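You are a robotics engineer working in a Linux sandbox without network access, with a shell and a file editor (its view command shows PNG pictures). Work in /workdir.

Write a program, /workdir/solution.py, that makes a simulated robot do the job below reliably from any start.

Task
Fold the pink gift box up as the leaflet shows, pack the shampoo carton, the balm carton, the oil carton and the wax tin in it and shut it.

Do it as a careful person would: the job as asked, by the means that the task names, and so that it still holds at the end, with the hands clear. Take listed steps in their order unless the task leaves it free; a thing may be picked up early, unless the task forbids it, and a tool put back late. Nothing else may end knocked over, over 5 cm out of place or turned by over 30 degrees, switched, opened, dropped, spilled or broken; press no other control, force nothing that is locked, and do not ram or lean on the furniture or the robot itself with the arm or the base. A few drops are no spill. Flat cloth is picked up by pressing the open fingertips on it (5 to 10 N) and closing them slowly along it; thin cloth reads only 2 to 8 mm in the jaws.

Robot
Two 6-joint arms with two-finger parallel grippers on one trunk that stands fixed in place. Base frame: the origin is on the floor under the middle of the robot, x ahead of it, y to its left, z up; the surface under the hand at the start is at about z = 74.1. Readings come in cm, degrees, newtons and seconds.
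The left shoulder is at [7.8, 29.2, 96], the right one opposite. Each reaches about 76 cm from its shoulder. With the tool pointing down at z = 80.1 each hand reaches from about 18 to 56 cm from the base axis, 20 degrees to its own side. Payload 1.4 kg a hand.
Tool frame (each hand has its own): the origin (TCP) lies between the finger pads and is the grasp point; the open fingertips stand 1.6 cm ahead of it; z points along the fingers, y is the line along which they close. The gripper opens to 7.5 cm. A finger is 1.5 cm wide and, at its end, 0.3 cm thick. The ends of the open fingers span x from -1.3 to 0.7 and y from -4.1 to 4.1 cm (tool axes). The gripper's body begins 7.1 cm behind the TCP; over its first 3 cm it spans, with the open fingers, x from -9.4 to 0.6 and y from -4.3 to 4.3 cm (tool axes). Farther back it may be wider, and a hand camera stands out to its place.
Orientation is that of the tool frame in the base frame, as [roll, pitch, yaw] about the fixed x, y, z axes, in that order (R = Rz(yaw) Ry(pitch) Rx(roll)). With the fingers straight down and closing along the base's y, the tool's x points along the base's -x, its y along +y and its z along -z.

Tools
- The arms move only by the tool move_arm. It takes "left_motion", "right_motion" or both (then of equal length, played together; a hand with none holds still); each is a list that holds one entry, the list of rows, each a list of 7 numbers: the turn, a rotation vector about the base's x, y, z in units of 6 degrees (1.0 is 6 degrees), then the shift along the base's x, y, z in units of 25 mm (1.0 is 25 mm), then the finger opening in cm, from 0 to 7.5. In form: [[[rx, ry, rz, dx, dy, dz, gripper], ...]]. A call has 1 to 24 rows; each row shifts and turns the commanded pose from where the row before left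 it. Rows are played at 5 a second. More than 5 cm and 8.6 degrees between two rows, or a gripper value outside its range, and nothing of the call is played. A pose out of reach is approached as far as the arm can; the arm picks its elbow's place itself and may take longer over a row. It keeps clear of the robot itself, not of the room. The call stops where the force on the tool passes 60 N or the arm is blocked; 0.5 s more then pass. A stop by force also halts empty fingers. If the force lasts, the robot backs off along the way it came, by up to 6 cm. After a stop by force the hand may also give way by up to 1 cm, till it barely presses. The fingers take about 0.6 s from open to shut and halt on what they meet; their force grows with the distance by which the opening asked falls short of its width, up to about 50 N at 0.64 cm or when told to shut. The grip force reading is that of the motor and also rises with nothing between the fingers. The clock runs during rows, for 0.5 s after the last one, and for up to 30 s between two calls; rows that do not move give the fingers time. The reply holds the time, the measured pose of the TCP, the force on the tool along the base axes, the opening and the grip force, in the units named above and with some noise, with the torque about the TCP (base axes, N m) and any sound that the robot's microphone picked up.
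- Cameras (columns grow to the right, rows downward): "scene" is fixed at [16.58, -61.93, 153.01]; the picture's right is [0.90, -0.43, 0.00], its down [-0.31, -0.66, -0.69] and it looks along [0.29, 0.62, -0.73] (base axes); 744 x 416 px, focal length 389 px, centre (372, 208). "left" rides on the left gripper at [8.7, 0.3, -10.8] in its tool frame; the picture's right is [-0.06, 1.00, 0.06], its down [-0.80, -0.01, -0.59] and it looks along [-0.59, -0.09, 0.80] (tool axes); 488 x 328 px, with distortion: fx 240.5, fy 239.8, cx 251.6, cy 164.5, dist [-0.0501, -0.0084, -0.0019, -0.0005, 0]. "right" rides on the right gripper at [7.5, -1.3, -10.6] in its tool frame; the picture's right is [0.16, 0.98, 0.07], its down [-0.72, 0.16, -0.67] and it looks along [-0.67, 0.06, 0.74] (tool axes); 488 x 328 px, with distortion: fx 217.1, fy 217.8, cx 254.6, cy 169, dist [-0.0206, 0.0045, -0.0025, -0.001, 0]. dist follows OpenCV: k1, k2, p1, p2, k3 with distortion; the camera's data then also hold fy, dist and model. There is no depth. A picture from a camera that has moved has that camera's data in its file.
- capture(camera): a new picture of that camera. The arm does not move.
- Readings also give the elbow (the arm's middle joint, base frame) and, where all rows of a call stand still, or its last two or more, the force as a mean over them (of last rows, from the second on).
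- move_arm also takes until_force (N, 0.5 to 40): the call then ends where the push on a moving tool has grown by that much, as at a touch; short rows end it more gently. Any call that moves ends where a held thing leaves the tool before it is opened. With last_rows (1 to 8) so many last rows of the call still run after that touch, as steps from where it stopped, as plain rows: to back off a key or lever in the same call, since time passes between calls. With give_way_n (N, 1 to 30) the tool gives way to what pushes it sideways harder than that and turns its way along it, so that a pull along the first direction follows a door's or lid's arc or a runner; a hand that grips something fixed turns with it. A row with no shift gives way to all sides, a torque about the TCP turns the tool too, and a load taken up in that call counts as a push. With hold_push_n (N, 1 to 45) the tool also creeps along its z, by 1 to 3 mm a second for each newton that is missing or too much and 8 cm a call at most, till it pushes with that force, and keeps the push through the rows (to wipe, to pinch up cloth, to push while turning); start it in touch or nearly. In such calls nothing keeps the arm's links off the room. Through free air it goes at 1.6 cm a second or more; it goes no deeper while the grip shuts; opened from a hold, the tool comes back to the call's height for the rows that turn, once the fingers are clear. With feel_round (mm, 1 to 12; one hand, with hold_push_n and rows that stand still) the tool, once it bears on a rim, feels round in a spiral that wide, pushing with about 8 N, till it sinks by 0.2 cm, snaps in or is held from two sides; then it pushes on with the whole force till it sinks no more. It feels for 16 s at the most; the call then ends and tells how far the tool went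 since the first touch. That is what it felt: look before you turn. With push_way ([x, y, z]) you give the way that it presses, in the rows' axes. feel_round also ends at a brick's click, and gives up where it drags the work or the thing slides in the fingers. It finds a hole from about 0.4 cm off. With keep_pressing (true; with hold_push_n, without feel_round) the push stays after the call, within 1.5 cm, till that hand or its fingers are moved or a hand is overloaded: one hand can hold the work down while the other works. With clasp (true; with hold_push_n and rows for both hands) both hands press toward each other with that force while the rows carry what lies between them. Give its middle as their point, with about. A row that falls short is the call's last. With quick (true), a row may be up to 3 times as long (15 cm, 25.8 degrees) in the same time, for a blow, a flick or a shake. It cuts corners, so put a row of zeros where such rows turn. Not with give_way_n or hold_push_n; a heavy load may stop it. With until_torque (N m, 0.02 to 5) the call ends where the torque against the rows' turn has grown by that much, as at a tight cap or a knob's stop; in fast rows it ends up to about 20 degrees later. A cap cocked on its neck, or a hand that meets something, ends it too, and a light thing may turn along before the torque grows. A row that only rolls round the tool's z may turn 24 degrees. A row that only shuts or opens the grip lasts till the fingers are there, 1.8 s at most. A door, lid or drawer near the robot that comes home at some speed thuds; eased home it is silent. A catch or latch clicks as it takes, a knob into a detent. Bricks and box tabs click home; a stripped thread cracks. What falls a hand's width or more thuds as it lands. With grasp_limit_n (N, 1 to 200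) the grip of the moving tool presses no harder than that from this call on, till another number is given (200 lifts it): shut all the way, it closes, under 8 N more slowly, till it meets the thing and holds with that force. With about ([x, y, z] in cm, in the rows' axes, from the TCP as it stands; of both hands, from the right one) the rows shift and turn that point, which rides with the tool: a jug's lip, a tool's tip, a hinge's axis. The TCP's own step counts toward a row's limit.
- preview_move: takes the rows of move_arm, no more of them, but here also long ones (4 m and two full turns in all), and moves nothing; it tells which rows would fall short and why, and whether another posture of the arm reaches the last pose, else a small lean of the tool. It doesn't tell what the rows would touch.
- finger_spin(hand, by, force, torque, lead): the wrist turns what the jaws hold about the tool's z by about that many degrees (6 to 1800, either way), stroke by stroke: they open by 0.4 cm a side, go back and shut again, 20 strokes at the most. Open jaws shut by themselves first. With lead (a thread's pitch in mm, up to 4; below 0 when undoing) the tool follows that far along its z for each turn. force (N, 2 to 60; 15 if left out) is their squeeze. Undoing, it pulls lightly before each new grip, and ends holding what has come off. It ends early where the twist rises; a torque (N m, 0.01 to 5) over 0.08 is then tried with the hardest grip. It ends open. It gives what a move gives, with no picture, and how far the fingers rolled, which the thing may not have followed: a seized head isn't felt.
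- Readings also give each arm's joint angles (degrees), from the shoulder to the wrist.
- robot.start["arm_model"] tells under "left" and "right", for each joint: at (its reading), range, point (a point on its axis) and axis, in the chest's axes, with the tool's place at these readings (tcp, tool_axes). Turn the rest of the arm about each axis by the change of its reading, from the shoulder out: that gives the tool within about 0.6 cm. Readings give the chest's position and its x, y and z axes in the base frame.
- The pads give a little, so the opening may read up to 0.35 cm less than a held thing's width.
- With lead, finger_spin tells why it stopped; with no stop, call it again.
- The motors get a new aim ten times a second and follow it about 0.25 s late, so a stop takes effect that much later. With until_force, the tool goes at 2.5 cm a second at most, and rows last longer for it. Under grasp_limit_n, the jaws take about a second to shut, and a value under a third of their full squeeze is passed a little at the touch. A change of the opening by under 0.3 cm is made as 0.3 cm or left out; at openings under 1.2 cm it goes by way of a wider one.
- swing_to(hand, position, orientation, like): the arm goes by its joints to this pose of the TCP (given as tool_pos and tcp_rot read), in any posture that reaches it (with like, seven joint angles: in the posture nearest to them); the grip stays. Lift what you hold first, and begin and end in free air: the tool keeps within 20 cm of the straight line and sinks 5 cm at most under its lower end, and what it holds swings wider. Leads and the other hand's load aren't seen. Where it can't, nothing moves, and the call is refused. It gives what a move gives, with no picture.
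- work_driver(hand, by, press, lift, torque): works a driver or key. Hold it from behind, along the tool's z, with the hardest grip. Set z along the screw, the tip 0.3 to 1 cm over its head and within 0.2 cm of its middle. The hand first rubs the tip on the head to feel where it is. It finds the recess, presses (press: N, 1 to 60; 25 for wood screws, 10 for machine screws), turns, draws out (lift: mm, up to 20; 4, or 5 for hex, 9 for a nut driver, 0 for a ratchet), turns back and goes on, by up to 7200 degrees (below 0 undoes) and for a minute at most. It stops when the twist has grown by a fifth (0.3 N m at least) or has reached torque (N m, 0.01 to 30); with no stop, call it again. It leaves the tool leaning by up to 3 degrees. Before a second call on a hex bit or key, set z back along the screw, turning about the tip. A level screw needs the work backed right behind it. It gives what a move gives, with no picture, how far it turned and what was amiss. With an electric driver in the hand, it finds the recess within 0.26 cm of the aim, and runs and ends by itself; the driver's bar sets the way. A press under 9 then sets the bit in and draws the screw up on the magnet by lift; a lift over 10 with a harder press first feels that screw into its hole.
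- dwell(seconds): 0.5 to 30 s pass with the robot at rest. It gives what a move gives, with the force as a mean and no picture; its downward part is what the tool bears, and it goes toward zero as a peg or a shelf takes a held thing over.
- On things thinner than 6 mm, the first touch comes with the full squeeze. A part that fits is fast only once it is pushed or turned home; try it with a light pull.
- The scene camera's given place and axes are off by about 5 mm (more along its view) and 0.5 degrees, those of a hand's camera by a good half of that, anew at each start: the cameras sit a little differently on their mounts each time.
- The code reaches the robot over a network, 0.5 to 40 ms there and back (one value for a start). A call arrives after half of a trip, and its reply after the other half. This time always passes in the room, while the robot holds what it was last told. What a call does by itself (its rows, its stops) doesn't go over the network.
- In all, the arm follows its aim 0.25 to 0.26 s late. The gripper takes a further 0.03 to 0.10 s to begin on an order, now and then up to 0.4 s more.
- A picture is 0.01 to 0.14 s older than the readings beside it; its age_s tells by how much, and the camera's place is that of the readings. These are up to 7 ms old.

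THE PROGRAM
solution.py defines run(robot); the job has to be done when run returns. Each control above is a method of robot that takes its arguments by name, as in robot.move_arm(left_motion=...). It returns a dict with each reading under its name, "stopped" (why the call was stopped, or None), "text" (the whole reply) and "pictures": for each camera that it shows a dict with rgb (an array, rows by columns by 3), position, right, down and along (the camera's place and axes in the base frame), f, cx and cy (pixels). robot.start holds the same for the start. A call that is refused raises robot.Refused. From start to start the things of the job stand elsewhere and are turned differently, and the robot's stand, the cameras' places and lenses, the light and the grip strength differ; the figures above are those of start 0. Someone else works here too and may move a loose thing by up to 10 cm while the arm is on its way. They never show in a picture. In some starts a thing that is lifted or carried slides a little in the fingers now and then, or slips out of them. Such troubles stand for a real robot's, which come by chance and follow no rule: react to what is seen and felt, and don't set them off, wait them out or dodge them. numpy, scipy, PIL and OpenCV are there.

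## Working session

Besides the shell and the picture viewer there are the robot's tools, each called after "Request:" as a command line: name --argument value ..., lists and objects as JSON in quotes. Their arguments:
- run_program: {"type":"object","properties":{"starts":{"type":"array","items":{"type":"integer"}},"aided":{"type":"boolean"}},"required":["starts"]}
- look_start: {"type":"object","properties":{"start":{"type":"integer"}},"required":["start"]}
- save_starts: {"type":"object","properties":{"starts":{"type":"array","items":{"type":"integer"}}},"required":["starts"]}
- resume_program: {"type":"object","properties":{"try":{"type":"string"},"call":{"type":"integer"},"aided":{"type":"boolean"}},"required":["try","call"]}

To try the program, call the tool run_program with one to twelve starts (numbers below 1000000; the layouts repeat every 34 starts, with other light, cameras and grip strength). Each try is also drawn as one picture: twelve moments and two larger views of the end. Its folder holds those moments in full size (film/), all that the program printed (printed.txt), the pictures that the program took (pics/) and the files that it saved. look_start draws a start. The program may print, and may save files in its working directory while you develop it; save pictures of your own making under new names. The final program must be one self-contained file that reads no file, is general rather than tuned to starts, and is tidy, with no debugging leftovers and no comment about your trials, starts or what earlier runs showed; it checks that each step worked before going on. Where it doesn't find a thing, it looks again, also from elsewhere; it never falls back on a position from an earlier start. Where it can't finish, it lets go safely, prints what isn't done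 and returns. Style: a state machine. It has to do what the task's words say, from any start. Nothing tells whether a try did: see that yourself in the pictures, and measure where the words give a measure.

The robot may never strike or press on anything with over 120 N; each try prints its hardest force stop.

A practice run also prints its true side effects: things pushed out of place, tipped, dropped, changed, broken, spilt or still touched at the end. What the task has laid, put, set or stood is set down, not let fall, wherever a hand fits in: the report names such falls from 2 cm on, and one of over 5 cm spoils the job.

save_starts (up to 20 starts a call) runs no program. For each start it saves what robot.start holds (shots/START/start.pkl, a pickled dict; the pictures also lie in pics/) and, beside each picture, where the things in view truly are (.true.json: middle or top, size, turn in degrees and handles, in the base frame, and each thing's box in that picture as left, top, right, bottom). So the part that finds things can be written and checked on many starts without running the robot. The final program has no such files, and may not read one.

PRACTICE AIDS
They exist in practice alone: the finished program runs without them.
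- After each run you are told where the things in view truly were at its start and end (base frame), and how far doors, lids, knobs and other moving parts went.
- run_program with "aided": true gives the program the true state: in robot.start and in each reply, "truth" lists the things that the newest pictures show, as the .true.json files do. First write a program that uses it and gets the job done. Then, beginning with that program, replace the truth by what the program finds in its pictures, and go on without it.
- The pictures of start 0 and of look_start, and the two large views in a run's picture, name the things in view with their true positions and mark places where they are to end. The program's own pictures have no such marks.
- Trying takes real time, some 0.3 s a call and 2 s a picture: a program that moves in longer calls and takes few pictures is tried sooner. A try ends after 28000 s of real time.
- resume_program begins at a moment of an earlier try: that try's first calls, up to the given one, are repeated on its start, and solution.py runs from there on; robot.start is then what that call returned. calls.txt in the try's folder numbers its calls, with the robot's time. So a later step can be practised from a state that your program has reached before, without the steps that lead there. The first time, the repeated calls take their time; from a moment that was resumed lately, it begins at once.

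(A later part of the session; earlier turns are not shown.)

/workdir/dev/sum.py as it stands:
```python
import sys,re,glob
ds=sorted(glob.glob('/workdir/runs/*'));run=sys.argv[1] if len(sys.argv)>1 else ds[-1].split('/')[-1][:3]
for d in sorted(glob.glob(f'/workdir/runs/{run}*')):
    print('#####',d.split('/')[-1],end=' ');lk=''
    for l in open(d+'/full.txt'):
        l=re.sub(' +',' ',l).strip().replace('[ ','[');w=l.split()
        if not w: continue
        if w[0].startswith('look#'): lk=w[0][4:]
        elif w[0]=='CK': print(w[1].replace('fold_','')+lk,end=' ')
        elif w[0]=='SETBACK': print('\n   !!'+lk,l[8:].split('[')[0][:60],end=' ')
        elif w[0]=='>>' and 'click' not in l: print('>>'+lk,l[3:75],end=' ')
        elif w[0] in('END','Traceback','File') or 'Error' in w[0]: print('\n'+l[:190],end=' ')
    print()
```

```bash
cd /workdir && ls && wc -c src/* && python3 dev/sum.py 085 | cut -c1-220 | head -150
```

```text
__pycache__
b.sh
dev
f.sh
mk.py
o.sh
pics
runs
shots
solution.py
src
start0
v
  6498 src/a_geom.py
  5125 src/b_blank.py
  8438 src/c_view.py
 14990 src/d_world.py
  3640 src/e_goods.py
 19685 src/e_rig.py
 11292 src/f_pack.py
 32740 src/g_fold.py
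 14706 src/h_job.py
  1954 src/i_run.py
119068 total
##### 085_start1 survey#1 
   !!#10 the box has crept away crease  
   !!#20 the box has crept away crease  
   !!#28 the box has crept away crease  
   !!#36 the box has crept away crease  >>#43 right hand out of reach, approached as far as the arm can: row 4 (row 4: 
   !!#44 the box has crept away crease  >>#51 right hand out of reach, approached as far as the arm can: row 4 (row 4: 
   !!#51 the right arm fell short play  
   !!#57 the box has crept away crease  
   !!#69 the box has crept away crease  
END call 491 t=587 fe-=-1 s-=70 box=48.3,-6.7,8,t0 
##### 085_start13 survey#1 >>#13 stopped in row 9 (left hand): the force on the tool passed its limit at  
   !!#13 the left arm was stopped play  sides#24 ears#50 >>#55 stopped in row 5 (right hand): the held thing left the tool; the command 
   !!#55 the front wall did not roll over seat_front  front#62 raise_back#67 tucks#88 
   !!#97 the oil carton is not where it was confirm  
   !!#102 the oil carton is not where it was confirm  
   !!#107 the oil carton is not where it was confirm  
   !!#112 the oil carton is not where it was confirm  
   !!#117 the oil carton is not where it was confirm  
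   !!#122 the oil carton is not where it was confirm  
END call 1018 t=1380 s-=90 be-=92 fe-=90 back=2 front=90 w-=99 rim=80 inner=99 lid=5 s+=89 w+=94 flap=58 be+=87 fe+=90 box=38.1,-8.2,-7,t0 
##### 085_start15 survey#1 sides#21 ears#41 
   !!#46 the front wall did not roll over seat_front  
   !!#53 the tabs have not clicked home fold_front  
   !!#60 the tabs have not clicked home fold_front  
   !!#67 the tabs have not clicked home fold_front  
   !!#74 the tabs have not clicked home fold_front  
   !!#81 the tabs have not clicked home fold_front  
END call 762 t=1048 be-=92 fe-=89 rim=33 inner=72 front=52 s-=90 be+=92 s+=90 fe+=89 box=39.9,1.0,0,t0 
##### 085_start19 survey#1 sides#17 ears#42 >>#50 stopped in row 4 (right hand): the held thing left the tool; the command >>#50 stopped in row 3 (right hand): the held thing left the tool; the command front#51 raise_bac
   !!#59 the box has been moved look_again  >>#79 stopped in row 6 (left hand): the held thing left the tool; the commande 
   !!#86 the flap does not stay up crease  tucks#113 
   !!#114 the balm carton is not where it was confirm  
File "solution.py", line 2373, in work 
File "solution.py", line 2489, in attempt 
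File "solution.py", line 2215, in pack 
File "solution.py", line 1728, in arrange 
File "solution.py", line 1690, in clear_for 
File "solution.py", line 2210, in plan 
KeyError: 'shampoo carton' 
END call 1122 t=1572 inner=96 rim=83 fe+=90 front=89 s-=89 be-=92 fe-=90 s+=89 back=34 w-=97 lid=-41 be+=92 flap=55 w+=93 box=43.0,9.7,-13,t0 
##### 085_start22 survey#1 >>#32 stopped in row 4 (left hand): the arm was blocked (hand on something out 
   !!#32 the left arm was stopped play  sides#48 ears#70 
   !!#75 the front wall did not roll over seat_front  >>#80 stopped in row 3 (left hand): the held thing left the tool; the commande front#81 
   !!#87 the back wall did not come up raise_back  raise_back#93 tucks#113 
File "solution.py", line 2373, in work 
File "solution.py", line 2489, in attempt 
File "solution.py", line 2215, in pack 
File "solution.py", line 1728, in arrange 
File "solution.py", line 1690, in clear_for 
File "solution.py", line 2210, in plan 
KeyError: 'balm carton' 
END call 1077 t=1454 w+=96 be+=92 fe+=90 s+=90 lid=5 back=2 flap=58 front=90 rim=79 inner=100 s-=89 be-=92 fe-=90 w-=96 box=47.4,8.1,170,t0 
##### 085_start5 survey#1 sides#19 ears#43 front#49 raise_back#54 tucks#70 pack#86 
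   !!#94 the lid does not stay shut shut  tucks#103 pack#103 
   !!#113 the lid does not stay shut shut  tucks#119 pack#119 
   !!#125 the lid does not come down set_ajar  tucks#131 pack#131 
   !!#133 the back wall did not come up shut  tucks#139 pack#139 
   !!#141 the back wall did not come up shut  
END call 1158 t=1535 rim=84 inner=95 front=89 fe-=90 be-=90 fe+=90 s-=90 w-=90 s+=89 back=53 lid=58 flap=84 w+=88 be+=88 box=39.7,-16.3,-5,t0 
##### 085_start6 survey#1 >>#18 stopped in row 16 (left hand): the held thing left the tool; the command >>#46 stopped in row 14 (left hand): the held thing left the tool; the command 
   !!#47 the side does not stay up crease  
   !!#53 the box has crept away crease  >>#60 stopped in row 22 (left hand): the force on the tool passed its limit at 
   !!#60 the left arm was stopped play  sides#64 
   !!#90 an ear does not stay in fold_ears  ears#114 
   !!#119 the front wall did not roll over seat_front  
   !!#124 the front wall did not roll over seat_front  
   !!#129 the front wall did not roll over seat_front  front#137 raise_back#145 
   !!#177 the wing does not stay up crease  
END call 1447 t=1964 be-=82 s-=89 back=1 fe-=90 lid=3 inner=98 front=90 rim=81 flap=57 s+=89 fe+=90 be+=90 box=36.6,0.0,-16,t0 
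##### 085_start9 survey#1 sides#30 ears#54 
   !!#59 the front wall did not come up fold_front  
   !!#64 the front wall did not come up fold_front  
   !!#69 the front wall did not come up fold_front  
   !!#74 the front wall did not come up fold_front  
   !!#79 the front wall did not come up fold_front  
   !!#84 the front wall did not come up fold_front  
END call 670 t=939 s-=82 be-=92 fe-=91 front=16 rim=55 inner=1 be+=91 s+=86 fe+=93 box=40.0,-15.4,7,t0 
```

```bash
cd /workdir && cat src/g_fold.py
```

```text
# ---------------------------------------------------------------- folding

OUTER, INNER = 1, -1


def fingertip(lean, across):
    """The lowest point of a fingertip when the hand leans so far toward its camera."""
    return np.array([0.475 * np.sign(lean) - 0.075, across, 1.6])


class Stance(namedtuple("Stance", "world hand crease along turn lean")):
    """A hand that closes across a crease. Places are given as x (out from the crease) and z (over the table)."""

    def frame(self):
        return self.world.box() @ crease_frame(self.crease)

    def point(self, finger, grip):
        return fingertip(self.lean, -np.sign(self.turn) * finger * grip / 2)

    def step(self, x, z, tilt, grip, finger=OUTER, force=(0, 0)):
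        """A positive tilt raises the outer finger."""
        F, point = self.frame(), self.point(finger, grip)
        R = F[:3, :3] @ rot(EY, -tilt) @ rot(EZ, self.turn) @ DOWN @ rot(EY, -self.lean)
        return Step(tool_at(R, apply(F, (x, self.along, z)), point), grip, F[:3, :3] @ (force[0], 0, force[1]), point)

    def where(self, arm, finger=OUTER):
        return apply(inv(self.frame()) @ arm.place(), self.point(finger, arm.width))[::2]

    def as_aimed(self, arm):
        """This stance, at that place along the crease where the arm aims now."""
        return self._replace(along=apply(inv(self.frame()) @ arm.aimed(), self.point(0, 0))[1])

    def polar(self, panel, y):
        """How far from the crease, and at which angle, this place on a panel's middle line now is."""
        x, _, z = apply(inv(self.frame()) @ self.world.poses()[panel], (0, y, MID))
        return np.hypot(x, z - MID), heading((x, z - MID))

    def astride(self, z, grip):
        """The fingertips at this height on either side of the standing wall."""
        return self.step(-0.35 if self.crease == "front" else 4 * cos(self.world.angle(self.crease)), z, 0, grip, 0)

    def pinch(self, x, tilt, width, press, squeeze=0.0):
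        """The inner finger presses on the card at x, and the jaws are told to shut to less than this width."""
        return self.step(x, BOARD, tilt, width, INNER, (0, -press))._replace(grip=width - squeeze)

    def bend(self, x, radius, angle, press):
        """A pinch whose outer fingertip is behind a flap at this angle, so far from its crease."""
        across = behind(radius, angle) - (x, BOARD)
        step = self.step(x, BOARD, heading(across), norm(across), INNER, (-np.interp(angle, (115, 150), (0, 0.3 * press)), -press))
        return step._replace(point=self.point(np.interp(angle, (110, 160), (-1, 0)), step.grip))

    def scoop(self, length, angle, push=0.0, overlap=1.8):
        """The slanted outer finger under the edge of a flap at this angle, and later behind it."""
        steep = max(angle, 65)
        x, z = behind(length, angle) - overlap * ray(steep)
        inward = -np.interp(steep - angle, (0, 25), (0, push))
        return self.step(x, max(z, 0.1), -25, 3.0, force=(inward * cos(angle), inward * sin(angle)))

    def heave(self, length, angle, push=0.0):
        """The slanted, shut fingers under the lid or the back wall, and 2 cm past this place on it."""
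        tilt = np.interp(angle, (5, 20, 48, 76), (-40, -62, -62, -40))
        steep = max(angle, 106 + tilt)
        x, z = behind(length, angle) - 2 * ray(steep)
        return self.step(x, max(z, 0.3), tilt, 0.2, INNER, (-push * sin(angle), push * cos(angle)))

    def lower(self, angle, push=0.0, brace=0.0):
        """The inner finger on the lid, at this angle to the upright back wall; the outer one closes in behind the wall."""
        place = behind(5.6, 90 + angle) + (0, WALL)
        across = (np.interp(angle, (40, 64), (2.5, MID)), 3.8) - place
        return self.step(*place, max(heading(across), -40), min(norm(across), WIDE), INNER,
                         (-brace - push * cos(angle), -push * sin(angle)))

    def tuck(self, lid, flap, push=0.0, down=0.0):
        """From the front, the shut fingertips on the face of the lid's flap, when lid and flap are at these angles."""
        T = self.world.poses(changes={"lid": lid + 90 - self.world.angle("back"), "flap": flap})["flap"]
        x, _, z = apply(inv(self.frame()) @ T, PANELS["flap"].crease + (0, 2.8, -0.3))
        return self.step(x, z, -40, 0.2, INNER, (-push, -push * cos(lid) - down))

    def stop(self, x, z, down=0.0):
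        """The shut fingertips before the front wall, slanted out of the lid's way."""
        return self.step(x, z, -32, 0.2, INNER, (0, -down))

    def flush(self, rise, down=0.0):
        """The outer fingertip over the rim, and the inner one over the shut lid."""
        return self.step(-0.4, TOP + rise, 0, 1.8, OUTER, (0, -down))

    def clamp(self, wall, tilt, grip, radius=WALL - 0.25, down=0.0):
        """The jaws over the inner wall and the rim, with their tips on the front wall when that is at this angle."""
        return self.step(*(radius * ray(wall) + (0, MID)), tilt, grip, 0, (0, -down))

    def sweep(self, wall, over, push=0.0, outside=0.0):
        """The inner fingertip low on the inner wall, at this angle to the front wall at that; the outer one trails."""
        x, z = WALL * ray(wall) + 0.66 * ray(wall + 62) + behind(1.0, wall + over)
        return self.step(x + outside, max(z, 4.3), -42, 5.5, INNER, (-push, 0))

    def prop(self, wall):
        """The outer fingertip behind the front wall at this angle, with the inner one high over the inner wall."""
        return self.step(*behind(3.5, wall), -42, 5.5)

    def roll(self, over, down):
        """The outer fingertip on the upright front wall, and the inner one on the inner wall at this angle to it."""
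        outer = np.array([MID, np.interp(over, (90, 150), (2.7, 2.0))])
        across = outer - (-0.5, WALL + 0.3) - behind(3.3, 88 + over)
        return self.step(*outer, min(heading(across), 0), norm(across), OUTER, (-4, -down))

    def sleeve(self, z, grip, down=0.0, tilt=0):
        """The jaws over the upright front wall, down to this height. A tilt draws the inner wall downward."""
        slant = (WALL - z) * sin(0.7 * tilt)
        return self.step(MID + slant, z, tilt, max(grip, 1 + slant), OUTER, (0, -down))._replace(grip=grip)


def behind(radius, angle):
    """The place on the outer face of a flap at this angle, so far from its crease."""
    return np.array([radius * cos(angle) + MID * sin(angle), MID + radius * sin(angle) - MID * cos(angle)])


class Astride(namedtuple("Astride", "world hand ear turn skew lean")):
    """A hand astride a side wall at an ear. Places are given from the ear's crease: inward, and along the wall."""

    def step(self, finger, inward, along, z, grip, tilt=0, force=(0, 0)):
        """That finger's leading corner at this place; a tilt lowers the outer finger."""
        box, signs = self.world.box(), -np.sign(PANELS[self.ear].crease) * (1, 1, 0)
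        R = rot(EY, -signs[0] * tilt) @ rot(EZ, self.turn + self.skew) @ DOWN @ rot(EY, -self.lean)
        point = fingertip(0.5 - self.fin_leads(), -finger * np.sign(R[0, 1]) * signs[0] * grip / 2)
        place = signs * (inward - HALF_X, along - 7.82, 0) + z * EZ
        return Step(box @ tool_at(R, place, point), grip, box[:3, :3] @ (signs * (*force, 0)), point)

    def fin_leads(self):
        return int(self.turn * PANELS[self.ear].crease[1] < 0)

    def poke(self, angle, push=0.0):
        """The outer fingertip low behind the ear, where it does not tip the side wall."""
        inward, along = 4.4 * sin(angle), -4.4 * cos(angle)
        return self.step(OUTER, inward, along, 1.3, np.clip(2.8 - inward, 3.5, WIDE), 18,
                         (push * cos(angle), push * sin(angle)))

    def swing(self, angle, push=0.0, outside=1.6):
        """The inner finger behind the ear's top edge, and the other one so far outside the wall."""
        lead = 2.5 * np.tan(RAD * (42 - self.lean if self.fin_leads() else self.lean))
        inward, along = 3.5 * sin(angle) - MID * cos(angle), -3.5 * cos(angle) - MID * sin(angle)
        return self.step(INNER, inward, along - lead, 2.2, inward + outside, 0, (push * cos(angle), push * sin(angle)))


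class Hold(namedtuple("Hold", "world hand place turn lean grip")):
    """Fingertips that press the box to the table."""

    def step(self, force=(0, 0, 0)):
        box, point = self.world.box(), fingertip(self.lean, 0)
        R = box[:3, :3] @ rot(EZ, self.turn) @ DOWN @ rot(EY, -self.lean)
        return Step(tool_at(R, apply(box, self.place), point), self.grip, force, point)


def flap_length(name):
    outline = PANELS[name].outline
    return apply(inv(crease_frame(name)), np.column_stack([outline, np.zeros(len(outline))]))[:, 0].max()


class Folder(Packer):
    """The ways of bending the card."""

    slips = 0   # how often a flat flap's edge has slipped off the finger

    def stances(self, crease, alongs, leans=(-12, -3, 4, 12, 19, 26)):
        for hand, along, turn, lean in itertools.product(HANDS, alongs, (90, -90), leans):
            yield 0.02 * abs(lean - 4) + 0.06 * abs(along - alongs[0]), Stance(self.world, hand, crease, along, turn, lean)

    def holds(self, places, blocks=(), z=BOARD, grip=6.0, leans=(-20, 3, 20, 35), force=22):
        """Ranked ways of pressing on the box at these places, of which the first is liked best."""
        options = []
        for hand, place, turn, lean in itertools.product(HANDS, places, range(0, 360, 30), leans):
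            hold = Hold(self.world, hand, (*place, z), turn, lean, grip)
            options.append((0.05 * norm(np.subtract(place, places[0])) + 0.012 * abs(lean), hand,
                            [hold.step(-force * EZ), hold.step().raised(7.5 - z)], hold))
        return self.rank(options, self.standing() + list(blocks))

    def rim_holds(self, xs, force):
        """Ranked ways of pressing on the rolled front wall, with the fingertips lying across it."""
        holds = self.holds([(x, -7.75) for x in xs], z=TOP, grip=0.3, leans=(0,), force=force)
        return [option for option in holds if abs(sin(option[4].turn)) > 0.4]

    def press(self, hold, force):
        arm = self.arms[hold.hand]
        arm.settle(hold.step().raised(1))
        if arm.miss(hold.step())[2] > 1.8:
            raise Setback("something is in the way of the holding hand")
        arm.go(hold.step(), hold.step(-force * EZ))
        self.world.loosen_box(0.3, 1)

    def release(self, hold):
        arm = self.arms[hold.hand]
        arm.relax()
        self.lift(hold.hand)
        self.world.loosen_box(0.8, 2)

    def take_hold(self, hold, hand, step, force):
        """One hand holds the box down, and the other waits over its first step."""
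        self.travel(**{hold.hand: self.over(hold.step()), hand: self.over(step)})
        self.look_again()
        self.press(hold, force)

    def look_again(self, cameras=CAMERAS):
        """A look that also makes sure that the box still is where the step was planned for."""
        before = self.world.x[:2].copy()
        self.look(cameras)
        if norm(self.world.x[:2] - before) > 2.5:
            raise Setback("the box has been moved")

    def track(self, place):
        """The panels' poses as the box goes straight to this place (x, y, yaw)."""
        track = []
        for between in np.linspace(self.world.x[World.PLACE], place, 6):
            with self.world.box_at(between):
                track.append(self.world.poses())
        return track

    def pushed(self, track):
        """Each good that lies in the box's track, with the place to which the box would push it."""
        for good in list(self.world.goods.values()):
            gaps = [min(block_distance(good.dots() - 2 * EZ, *block).min() for block in panel_blocks(poses)) for poses in track]
            met = np.less(gaps, min(gaps[0] - 0.2, 1.0))
            if met.any():
                yield good, apply(track[-1]["floor"] @ inv(track[met.argmax() - 1]["floor"]), good.place())

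    def toll(self, place):
        """What speaks against bringing the box to this place: goods in the way, or the leaflet."""
        track = self.track(place)
        gaps = [min(self.off_leaflet(corners_of(block)).min() for block in panel_blocks(poses)) for poses in track]
        if min(gaps) < min(gaps[0] - 0.2, 1.0):
            return np.inf
        return sum(2 + 0.5 * norm(end - good.place()) for good, end in self.pushed(track))

    def put_aside(self, good, track):
        """Moves a good out of the box's track, if a hand can take it; tells whether it did."""
        ease, grasp = self.best(self.grasps(good, 1.6))
        if ease > -6:
            self.pick(good, grasp)
            self.set_down(self.arms[grasp.hand], [block for poses in track[1::2] for block in panel_blocks(poses)])
        return ease > -6

    def move_box(self, place):
        """Brings the box to this place, after putting aside the goods that it would push far or toward the table's edge."""
        track = self.track(place)
        met = list(self.pushed(track))
        for good, end in met:
            if self.inland(end) < 7 or norm(end - good.place()) > 7:
                self.put_aside(good, track)
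        (self.drag if self.handles() else self.slide)(place)
        if met:
            self.seek_goods([good.name for good, _ in met])

    def clear_for(self, plan, enough):
        """Puts aside a good that hinders the plan, if that would be good enough with none about; tells whether it did."""
        world = self.world
        with world.without(KINDS):
            free = plan()[0]
        for name, good in list(world.goods.items()) if free > enough else ():
            with world.without(set(KINDS) - {name}):
                hinders = plan()[0] < free - 1.5
            if hinders and self.put_aside(good, []):
                self.seek_goods([name])
                return True
        return False

    def berths(self, least):
        """Places between the arms, so far behind the table's edge at least, to which the box could be brought."""
        world, berths = self.world, []
        square = world.x[3] + wrap(heading(world.table[:, 0]) - world.x[3], 180)
        yaws = square + np.arange(-28, 29, 14) if self.handles() else [world.x[3]]
        for depth, aside, yaw in itertools.product(np.arange(least, 22, 3), range(-16, 17, 8), yaws):
            x = (world.table[:3, 3] @ world.table[:3, 0] + depth - aside * world.table[1, 0]) / world.table[0, 0]
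            if 33 < x and (x < 41 or depth < 17):
                berths.append(np.array([x, aside, yaw]))
        return sorted(berths, key=lambda place: norm((place - world.x[World.PLACE]) * (1, 1, 0.3)))

    def better_berth(self, plan, best, least, fair):
        """A place for the box at which the plan beats this score, or None."""
        berth = None
        for place in self.berths(least):
            toll, met = self.toll(place), [good.name for good, _ in self.pushed(self.track(place))]
            if toll < -best:
                with self.world.box_at(place), self.world.without(met):
< truncated lines 284-339 >
...t(place):
                room = self.room(s.hand, [s.astride(7, 3.5), s.astride(2.8, 3.5)], (), self.standing())[0]
            if room > -1:
                options.append((cost - self.comfort(room), s.hand, [s.astride(7, 3.5), s.astride(2.8, 3.5)], s))
        stance = self.best(self.rank(options, self.loose(), self.standing()))[1]
        if stance is None:
            return self.drag(self.halfway(place))
        arm = self.arms[stance.hand]
        self.alone(stance.hand, stance.astride(7, 3.5))
        self.look_again([stance.hand, "scene"])
        arm.settle(stance.astride(5.8, 3.5))
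        arm.go(stance.astride(2.8, 3.5), stance.astride(2.8, 0), speed=0.6, rest=2, grasp_limit_n=35)
        grasp, path = inv(arm.place()) @ world.box(), []
        for between in np.linspace(world.x[World.PLACE], place, 5):
            with world.box_at(between):
                path.append(stance.astride(3.0, 0))
        arm.go(*path, speed=0.7, rest=1)
        box = arm.place() @ grasp
        world.x[World.PLACE] = *box[:2, 3], here[2] + wrap(heading(box[:, 0]) - here[2])
        world.loosen_box(1, 5)
        arm.relax()
        arm.go(arm.here()._replace(grip=3.5), grasp_limit_n=200)
        self.lift(stance.hand)
        self.look()

    def straddle(self, stance, x, press):
        """Presses the inner finger on the card at x with the outer one just on the table; tells at which tilt."""
        arm = self.arms[stance.hand]
        arm.glide(stance.step(x, 2.5, -4.4, WIDE, INNER))
        self.look([stance.hand])
        arm.settle(stance.step(x, 1.1, -4.4, WIDE, INNER))
        arm.go(stance.pinch(x, -4.4, WIDE, 0), stance.pinch(x, -4.4, WIDE, 5), speed=0.3)
        for tilt in np.arange(-4.4, 0, 0.7):
            arm.go(stance.pinch(x, tilt, WIDE, press))
            if arm.force @ stance.frame()[:3, 0] > -0.14 * press:
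                break
        return tilt

    def crack(self, stance, length, top):
        """Lifts a flat flap by its edge till its crease gives. The inner finger slides, which keeps the pinch tight."""
        arm, press = self.arms[stance.hand], min(28 + 4 * self.slips, 40)
        level = self.straddle(stance, length - 7.05, press)

        def pinched(tilt, more=0.0):
            width = np.interp(tilt, (level, 12, top), (6.6, 5.6, 5.4))
            x = np.sqrt(length ** 2 - (width * sin(max(tilt + 2, 0))) ** 2) - width * cos(tilt)
            down = np.interp(tilt, (12, top), (press, 0.8 * press))
            return stance.step(x, BOARD, tilt, width + more, INNER, (-0.15 * down, -down))

        arm.go(stance.pinch(length - 7.05, level, 7.2, press, 0.6), rest=1)
        arm.go(*[pinched(tilt) for tilt in (*np.arange(level, 12, 1.2), *np.linspace(13, top, 4))])
        arm.go(pinched(top, 1.0))
        self.let_go(stance, stance.where(arm, INNER)[0], top)

    def let_go(self, stance, x, tilt):
        self.arms[stance.hand].glide(stance.pinch(x, tilt, WIDE, 0), stance.step(x + 0.3, 2.5, 26, WIDE, INNER),
                                     speed=1.5, grasp_limit_n=200)
        self.world.loosen_box(0.5, 2)

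    def gauge(self, stance, step=None):
        """Looks from here and from over the inner side of the crease, or the step, since one view can't tell a flap's angle."""
        arm, first = self.arms[stance.hand], self.picture(stance.hand)
        arm.glide(step or stance.step(max(stance.where(arm, INNER)[0], -3), 3, 0, WIDE, INNER))
        self.inspect([stance.hand, "scene"], [first])
        if self.world.match < 0.35:
            raise Setback("the box does not look as it should")

    def ratchet(self, stance, length, top, press=24):
        """Takes a flap whose edge is off the table as far over as one pinch can."""
        arm, start = self.arms[stance.hand], self.world.angle(stance.crease)
        edge = behind(length, start)
        x = max(max(edge[0], 0.3) + 0.5 - WIDE, -length - 0.8)
        level = np.interp(edge[1], (1, 2, 4), (-4, -1, 5))
        radius = min(length - 1.2, 0.15 - 0.5 * x)

        def on_edge(angle, tilt):
            return (behind(length, angle) - (x, BOARD)) @ (cos(tilt), sin(tilt))

        arm.settle(stance.step(x, 1.1, level, WIDE, INNER))
        arm.go(stance.pinch(x, level, WIDE, 0), stance.pinch(x, level, WIDE, press))
        if start < 70:
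            arm.go(stance.pinch(x, level, 6.9, press, 0.8), rest=2, grasp_limit_n=0.45 * press)
            for tilt in (14, 28):
                width = arm.width - 0.6
                arm.go(stance.pinch(x, tilt, width, press, min(1.2, width - on_edge(110, 28))), speed=0.5)
            while on_edge(105, 28) < arm.width < width - 0.5:
                width = arm.width - 0.5
                arm.go(stance.pinch(x, 28, width, press, 0.8), speed=0.5, rest=1)
        if start >= 70 or arm.width < on_edge(100, 28):
            path = [stance.bend(x, radius, angle, press) for angle in np.linspace(100, top if radius > 1.9 else 120, 6)]
            arm.go(*path, speed=0.5, rest=1, grasp_limit_n=0.7 * press)
            arm.go(*path[::-1], speed=0.5)
        arm.go(stance.pinch(x, 20, WIDE, press), speed=0.5, grasp_limit_n=200)
        self.let_go(stance, x, 20)

    def flap_options(self, name, alongs, length=None, whole=True):
        """Ranked stances for lifting a flap's edge and, if whole, for working it right over."""
        length, back = length or flap_length(name), self.world.angle("back")
        return self.rank([(cost + 2 * (not -5 < s.lean < 22), s.hand, [
            s.step(length - 7, 7, 0, WIDE, INNER), s.pinch(length - 7, -4.5, WIDE, 28), s.pinch(length - 6.5, 28, 6, 26)]
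            + whole * [s.bend(-length - 0.8, 0.55 + length / 2, angle, 24) for angle in (126, 170)]
            + ([self.on_lid(s, back).raised(3)] if back > 5 else []), s)
            for cost, s in self.stances(name, alongs)], self.standing(but="back" if "lid" in lineage(name) else name))

    def on_lid(self, stance, back):
        """The inner finger over its place on the lid, when the back wall is at this angle and the lid in proportion."""
        world, step = self.world, stance.step(flap_length(stance.crease) - 7, 2.5, -4.4, WIDE, INNER)
        place = apply(inv(world.box()) @ step.T, step.point)
        lid = world.poses(changes={"back": back, "lid": world.angle("lid") * back / max(world.angle("back"), 1)})["lid"]
        return step._replace(T=tool_at(step.T[:3, :3], apply(lid, place), step.point)).raised(back / 12)

    def bear_down(self, stance):
        """Brings the springy lid down near the table with the inner finger."""
        world = self.world
        self.arms[stance.hand].glide(*[self.on_lid(stance, back) for back in np.linspace(world.angle("back"), 0, 4)], speed=1.2)
        for name in ("back", "lid"):
            world.expect(name, min(world.angle(name), 6), 4)

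    def ear_stance(self, name):
        end = np.sign(PANELS[name].crease[1])
        places = [(x, -end * y) for x in (0, -4, 4) for y in (3, 10.5, 16)]

        def plan():
            options = []
            for hand, turn, skew, lean in itertools.product(HANDS, (90, -90), (0, -12, 12), (16, 26, 36)):
                s = Astride(self.world, hand, name, turn, skew, lean)
                steps = [s.poke(-45).raised(6), s.poke(-45), s.poke(100, 2), s.swing(30), s.swing(90, 2), s.swing(180)]
                options.append((0.1 * abs(skew) + 0.04 * (36 - lean), hand, steps, s))
            return self.choose(self.rank(options, self.loose(), self.standing()), self.holds(places))

        return self.arrange(plan)

    def poke_ear(self, stance):
        arm, start = self.arms[stance.hand], min(self.world.angle(stance.ear) - 24, -42)
        arm.glide(stance.poke(start).raised(5))
        self.look([stance.hand])
        arm.settle(stance.poke(start))
        arm.go(*[stance.poke(angle, 2) for angle in np.linspace(start + 20, 80, 6)], speed=0.6)
        arm.go(*[stance.poke(angle) for angle in (50, 20)])

    def turn_ear(self, stance, top):
        """Swings an ear in, and pinches it toward its side wall up to the top angle."""
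        arm, start = self.arms[stance.hand], self.world.angle(stance.ear) - 25
        arm.glide(stance.swing(start).raised(4))
        self.look([stance.hand])
        arm.settle(stance.swing(start))
        arm.go(*[stance.swing(angle, 1.5) for angle in np.linspace(start, 110, 5)], stance.swing(130, 1.5, 0.5), speed=0.6)
        arm.go(stance.swing(145, 0, 0.1), stance.swing(top, 0, 0.1), speed=0.3, rest=2, grasp_limit_n=25)
        arm.go(stance.swing(135, 0, 0.1), *[stance.swing(angle) for angle in (110, 90, 70)], speed=0.6, grasp_limit_n=200)

    def front_stance(self):
        def plan():
            works = self.rank([(cost, s.hand, [s.scoop(11, 0).raised(11), s.scoop(11, 0), s.scoop(9.7, 95), s.clamp(20, -35, 0, down=15),
                                               s.clamp(0, 26, 0, down=18), s.sweep(20, 55, 0, 2), s.sweep(84, 88, 3), s.sleeve(1, 1, 14),
                                               s.sleeve(10, 3)], s)
                               for cost, s in self.stances("front", (0, -2, 2))], self.loose(), self.standing("front"))
            return self.choose(works, self.holds([(x, y) for x in (0, -3, 3) for y in (3.5, 5)]))

        return self.arrange(plan, 7, -7.5)

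    def scoop_front(self, stance):
        """Gets a finger under the lifted front edge, and raises the three front panels by it."""
        arm, length = self.arms[stance.hand], stance.polar("inner", -17.9)[0]
        arm.settle(stance.scoop(11.2, 0).raised(0.5))
        arm.go(stance.step(10.6, 0, -25, 3, force=(0, -2)))
        arm.follow([stance.scoop(length, angle, 4) for angle in range(6, 99)], 1, 8, 1.3)

    def curl_front(self, stance):
        """Clamps the inner wall and the rim and turns them together, since a stiff rim would keep the tabs from going home."""
        arm, radius = self.arms[stance.hand], WALL
        arm.go(stance.scoop(9.7, 70), stance.clamp(52, -35, 3.5, 7.5), stance.clamp(45, -35, 3, radius), speed=0.8)
        for grip in (2.5, 1.5):
            radius += WALL - 0.25 - norm(stance.where(arm, 0) - (0, MID))
            arm.go(stance.clamp(45, -35, grip, radius), speed=0.4, rest=1)
        arm.go(stance.clamp(45, -35, 0, radius), speed=0.3, rest=3, grasp_limit_n=35)
        if not 0.13 < arm.width < 0.9:
            raise Setback("the front wall did not come up")
        arm.follow([stance.clamp(wall, -35, 0) for wall in range(45, 2, -1)], 4, 18)
        arm.go(*[stance.clamp(0, tilt, 0, down=18) for tilt in (-20, 0, 26)], speed=0.5, rest=1)
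        arm.go(stance.clamp(25, 22, 0), stance.clamp(55, 22, 0), speed=0.6)
        arm.go(stance.clamp(38, 5, 3.5), stance.step(3.2, 10.5, 0, 3.5, 0), grasp_limit_n=200)

    def roll_front(self, stance):
        """Pushes the front wall upright by the inner wall, and rolls that over the ears and down."""
        arm, wall, over = self.arms[stance.hand], min(self.world.angle("front"), 55), min(self.front_roll(), 95)
        arm.glide(self.over(stance.sweep(wall, over, outside=2.2)))
        arm.settle(stance.sweep(wall, over, outside=2.2))
        arm.go(stance.sweep(wall, over), *[stance.sweep(angle, over + 8, 3) for angle in np.linspace(wall + 10, 86, 4)], speed=0.6)
        arm.follow([stance.prop(angle) for angle in range(50, 92)], 3, 8)
        for over, down in ((95, 2), (115, 5), (135, 8), (152, 8)):
            arm.go(stance.roll(over, down), speed=0.3, rest=1, grasp_limit_n=20)

    def front_roll(self):
        return self.world.angle("rim") + self.world.angle("inner")

    def seat_front(self, stance):
        """Pinches the rolled wall shut. The tabs drag on the floor, less with each pinch, and then drop into the slots."""
        arm = self.arms[stance.hand]
        for squeeze in (30, 45, 50, 50, 50):
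            arm.go(stance.sleeve(0.9, 3.0, 2), speed=0.4, rest=1)
            if stance.where(arm)[1] > 3.4:
                break
            arm.go(stance.sleeve(1.1, 0), speed=0.25, rest=4, grasp_limit_n=squeeze)
            if arm.width < 0.98 or self.tabs_clicked():
                break
        shut = 0.5 < arm.width < 1.3 and stance.where(arm)[1] < 3.4
        for tilt in (0, 7, 14, 20):
            if shut and not self.tabs_clicked():
                arm.go(stance.sleeve(1.1, 0.3 * (tilt == 0), 5, tilt), speed=0.3, rest=2, grasp_limit_n=22)
        arm.go(stance.sleeve(1.1, max(arm.width, 2.5), 2), speed=0.2, rest=1)
        arm.relax()
        arm.go(stance.step(0.75, max(stance.where(arm)[1], 1.8), 0, 6.8), speed=0.5, grasp_limit_n=200)
        if not shut:
            raise Setback("the front wall did not roll over")

    def press_tabs(self, x, most):
        """Presses on the rolled wall from above, ever harder, till the tabs click."""
        hold, = self.arrange(lambda: self.best(self.rim_holds([x], 28)))
        arm = self.arms[hold.hand]
        self.alone(hold.hand, hold.step())
        self.look([hold.hand])
        self.press(hold, 10)
        for force in range(14, most + 1, 4):
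            _, across, above = arm.miss(hold.step()) @ self.world.box()[:3, :3]
            if not self.tabs_clicked() and above > -0.7 and abs(across) < 0.55:
                arm.go(hold.step(-force * EZ), speed=0.3, rest=2)
        self.release(hold)
        self.inspect()

    def tabs_clicked(self):
        return sum(arm.clicks for arm in self.arms.values()) >= 2

    def lid_options(self, length, last):
        return self.rank([(cost + 0.3 * abs(s.along), s.hand, [
            s.heave(length + 3, 0).raised(7), *[s.heave(length, angle) for angle in (0, 20, 48)], s.heave(8.8, 30), s.heave(8.8, 102),
            *[s.lower(angle, angle / 9) for angle in (30, 66, 90) if angle <= last]], s)
            for cost, s in self.stances("back", (0, -2, 2), (-12, 4, 20, 35))], self.loose(), self.standing("back"))

    def raise_lid(self, stance, panel, y):
        """Lifts the lid by its far end, slides in under it, and pushes it close to its hinge till the back wall stands."""
        arm, (length, start) = self.arms[stance.hand], stance.polar(panel, y)
        outside = stance.heave(max(length, stance.polar("flap", 32)[0]) + 3.3, min(start, 40) - 3)
        arm.glide(self.over(outside))
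        arm.settle(outside.raised(0.5))
        arm.go(outside._replace(force=-2 * EZ), speed=0.3)
        clear = arm.miss(outside)[2] + 0.25   # slanted fingertips would jam on the table
        if clear > 1.5:
            raise Setback("something is in the way behind the lid")
        arm.go(outside.raised(clear), *[stance.heave(length - 0.6, angle).raised(clear)
                                        for angle in np.linspace(min(start, 40) + 1, 48, 10)], speed=0.7)
        arm.go(stance.heave(14, 40), stance.heave(8.8, 30), speed=0.8)
        arm.go(*[stance.heave(8.8, angle, 2.5) for angle in np.linspace(40, 102, 7)], speed=0.5, rest=1)
        self.world.loosen_box(0.6, 2)
        self.look(doubts={"back": (12, 92), "lid": (8, 64)})
```

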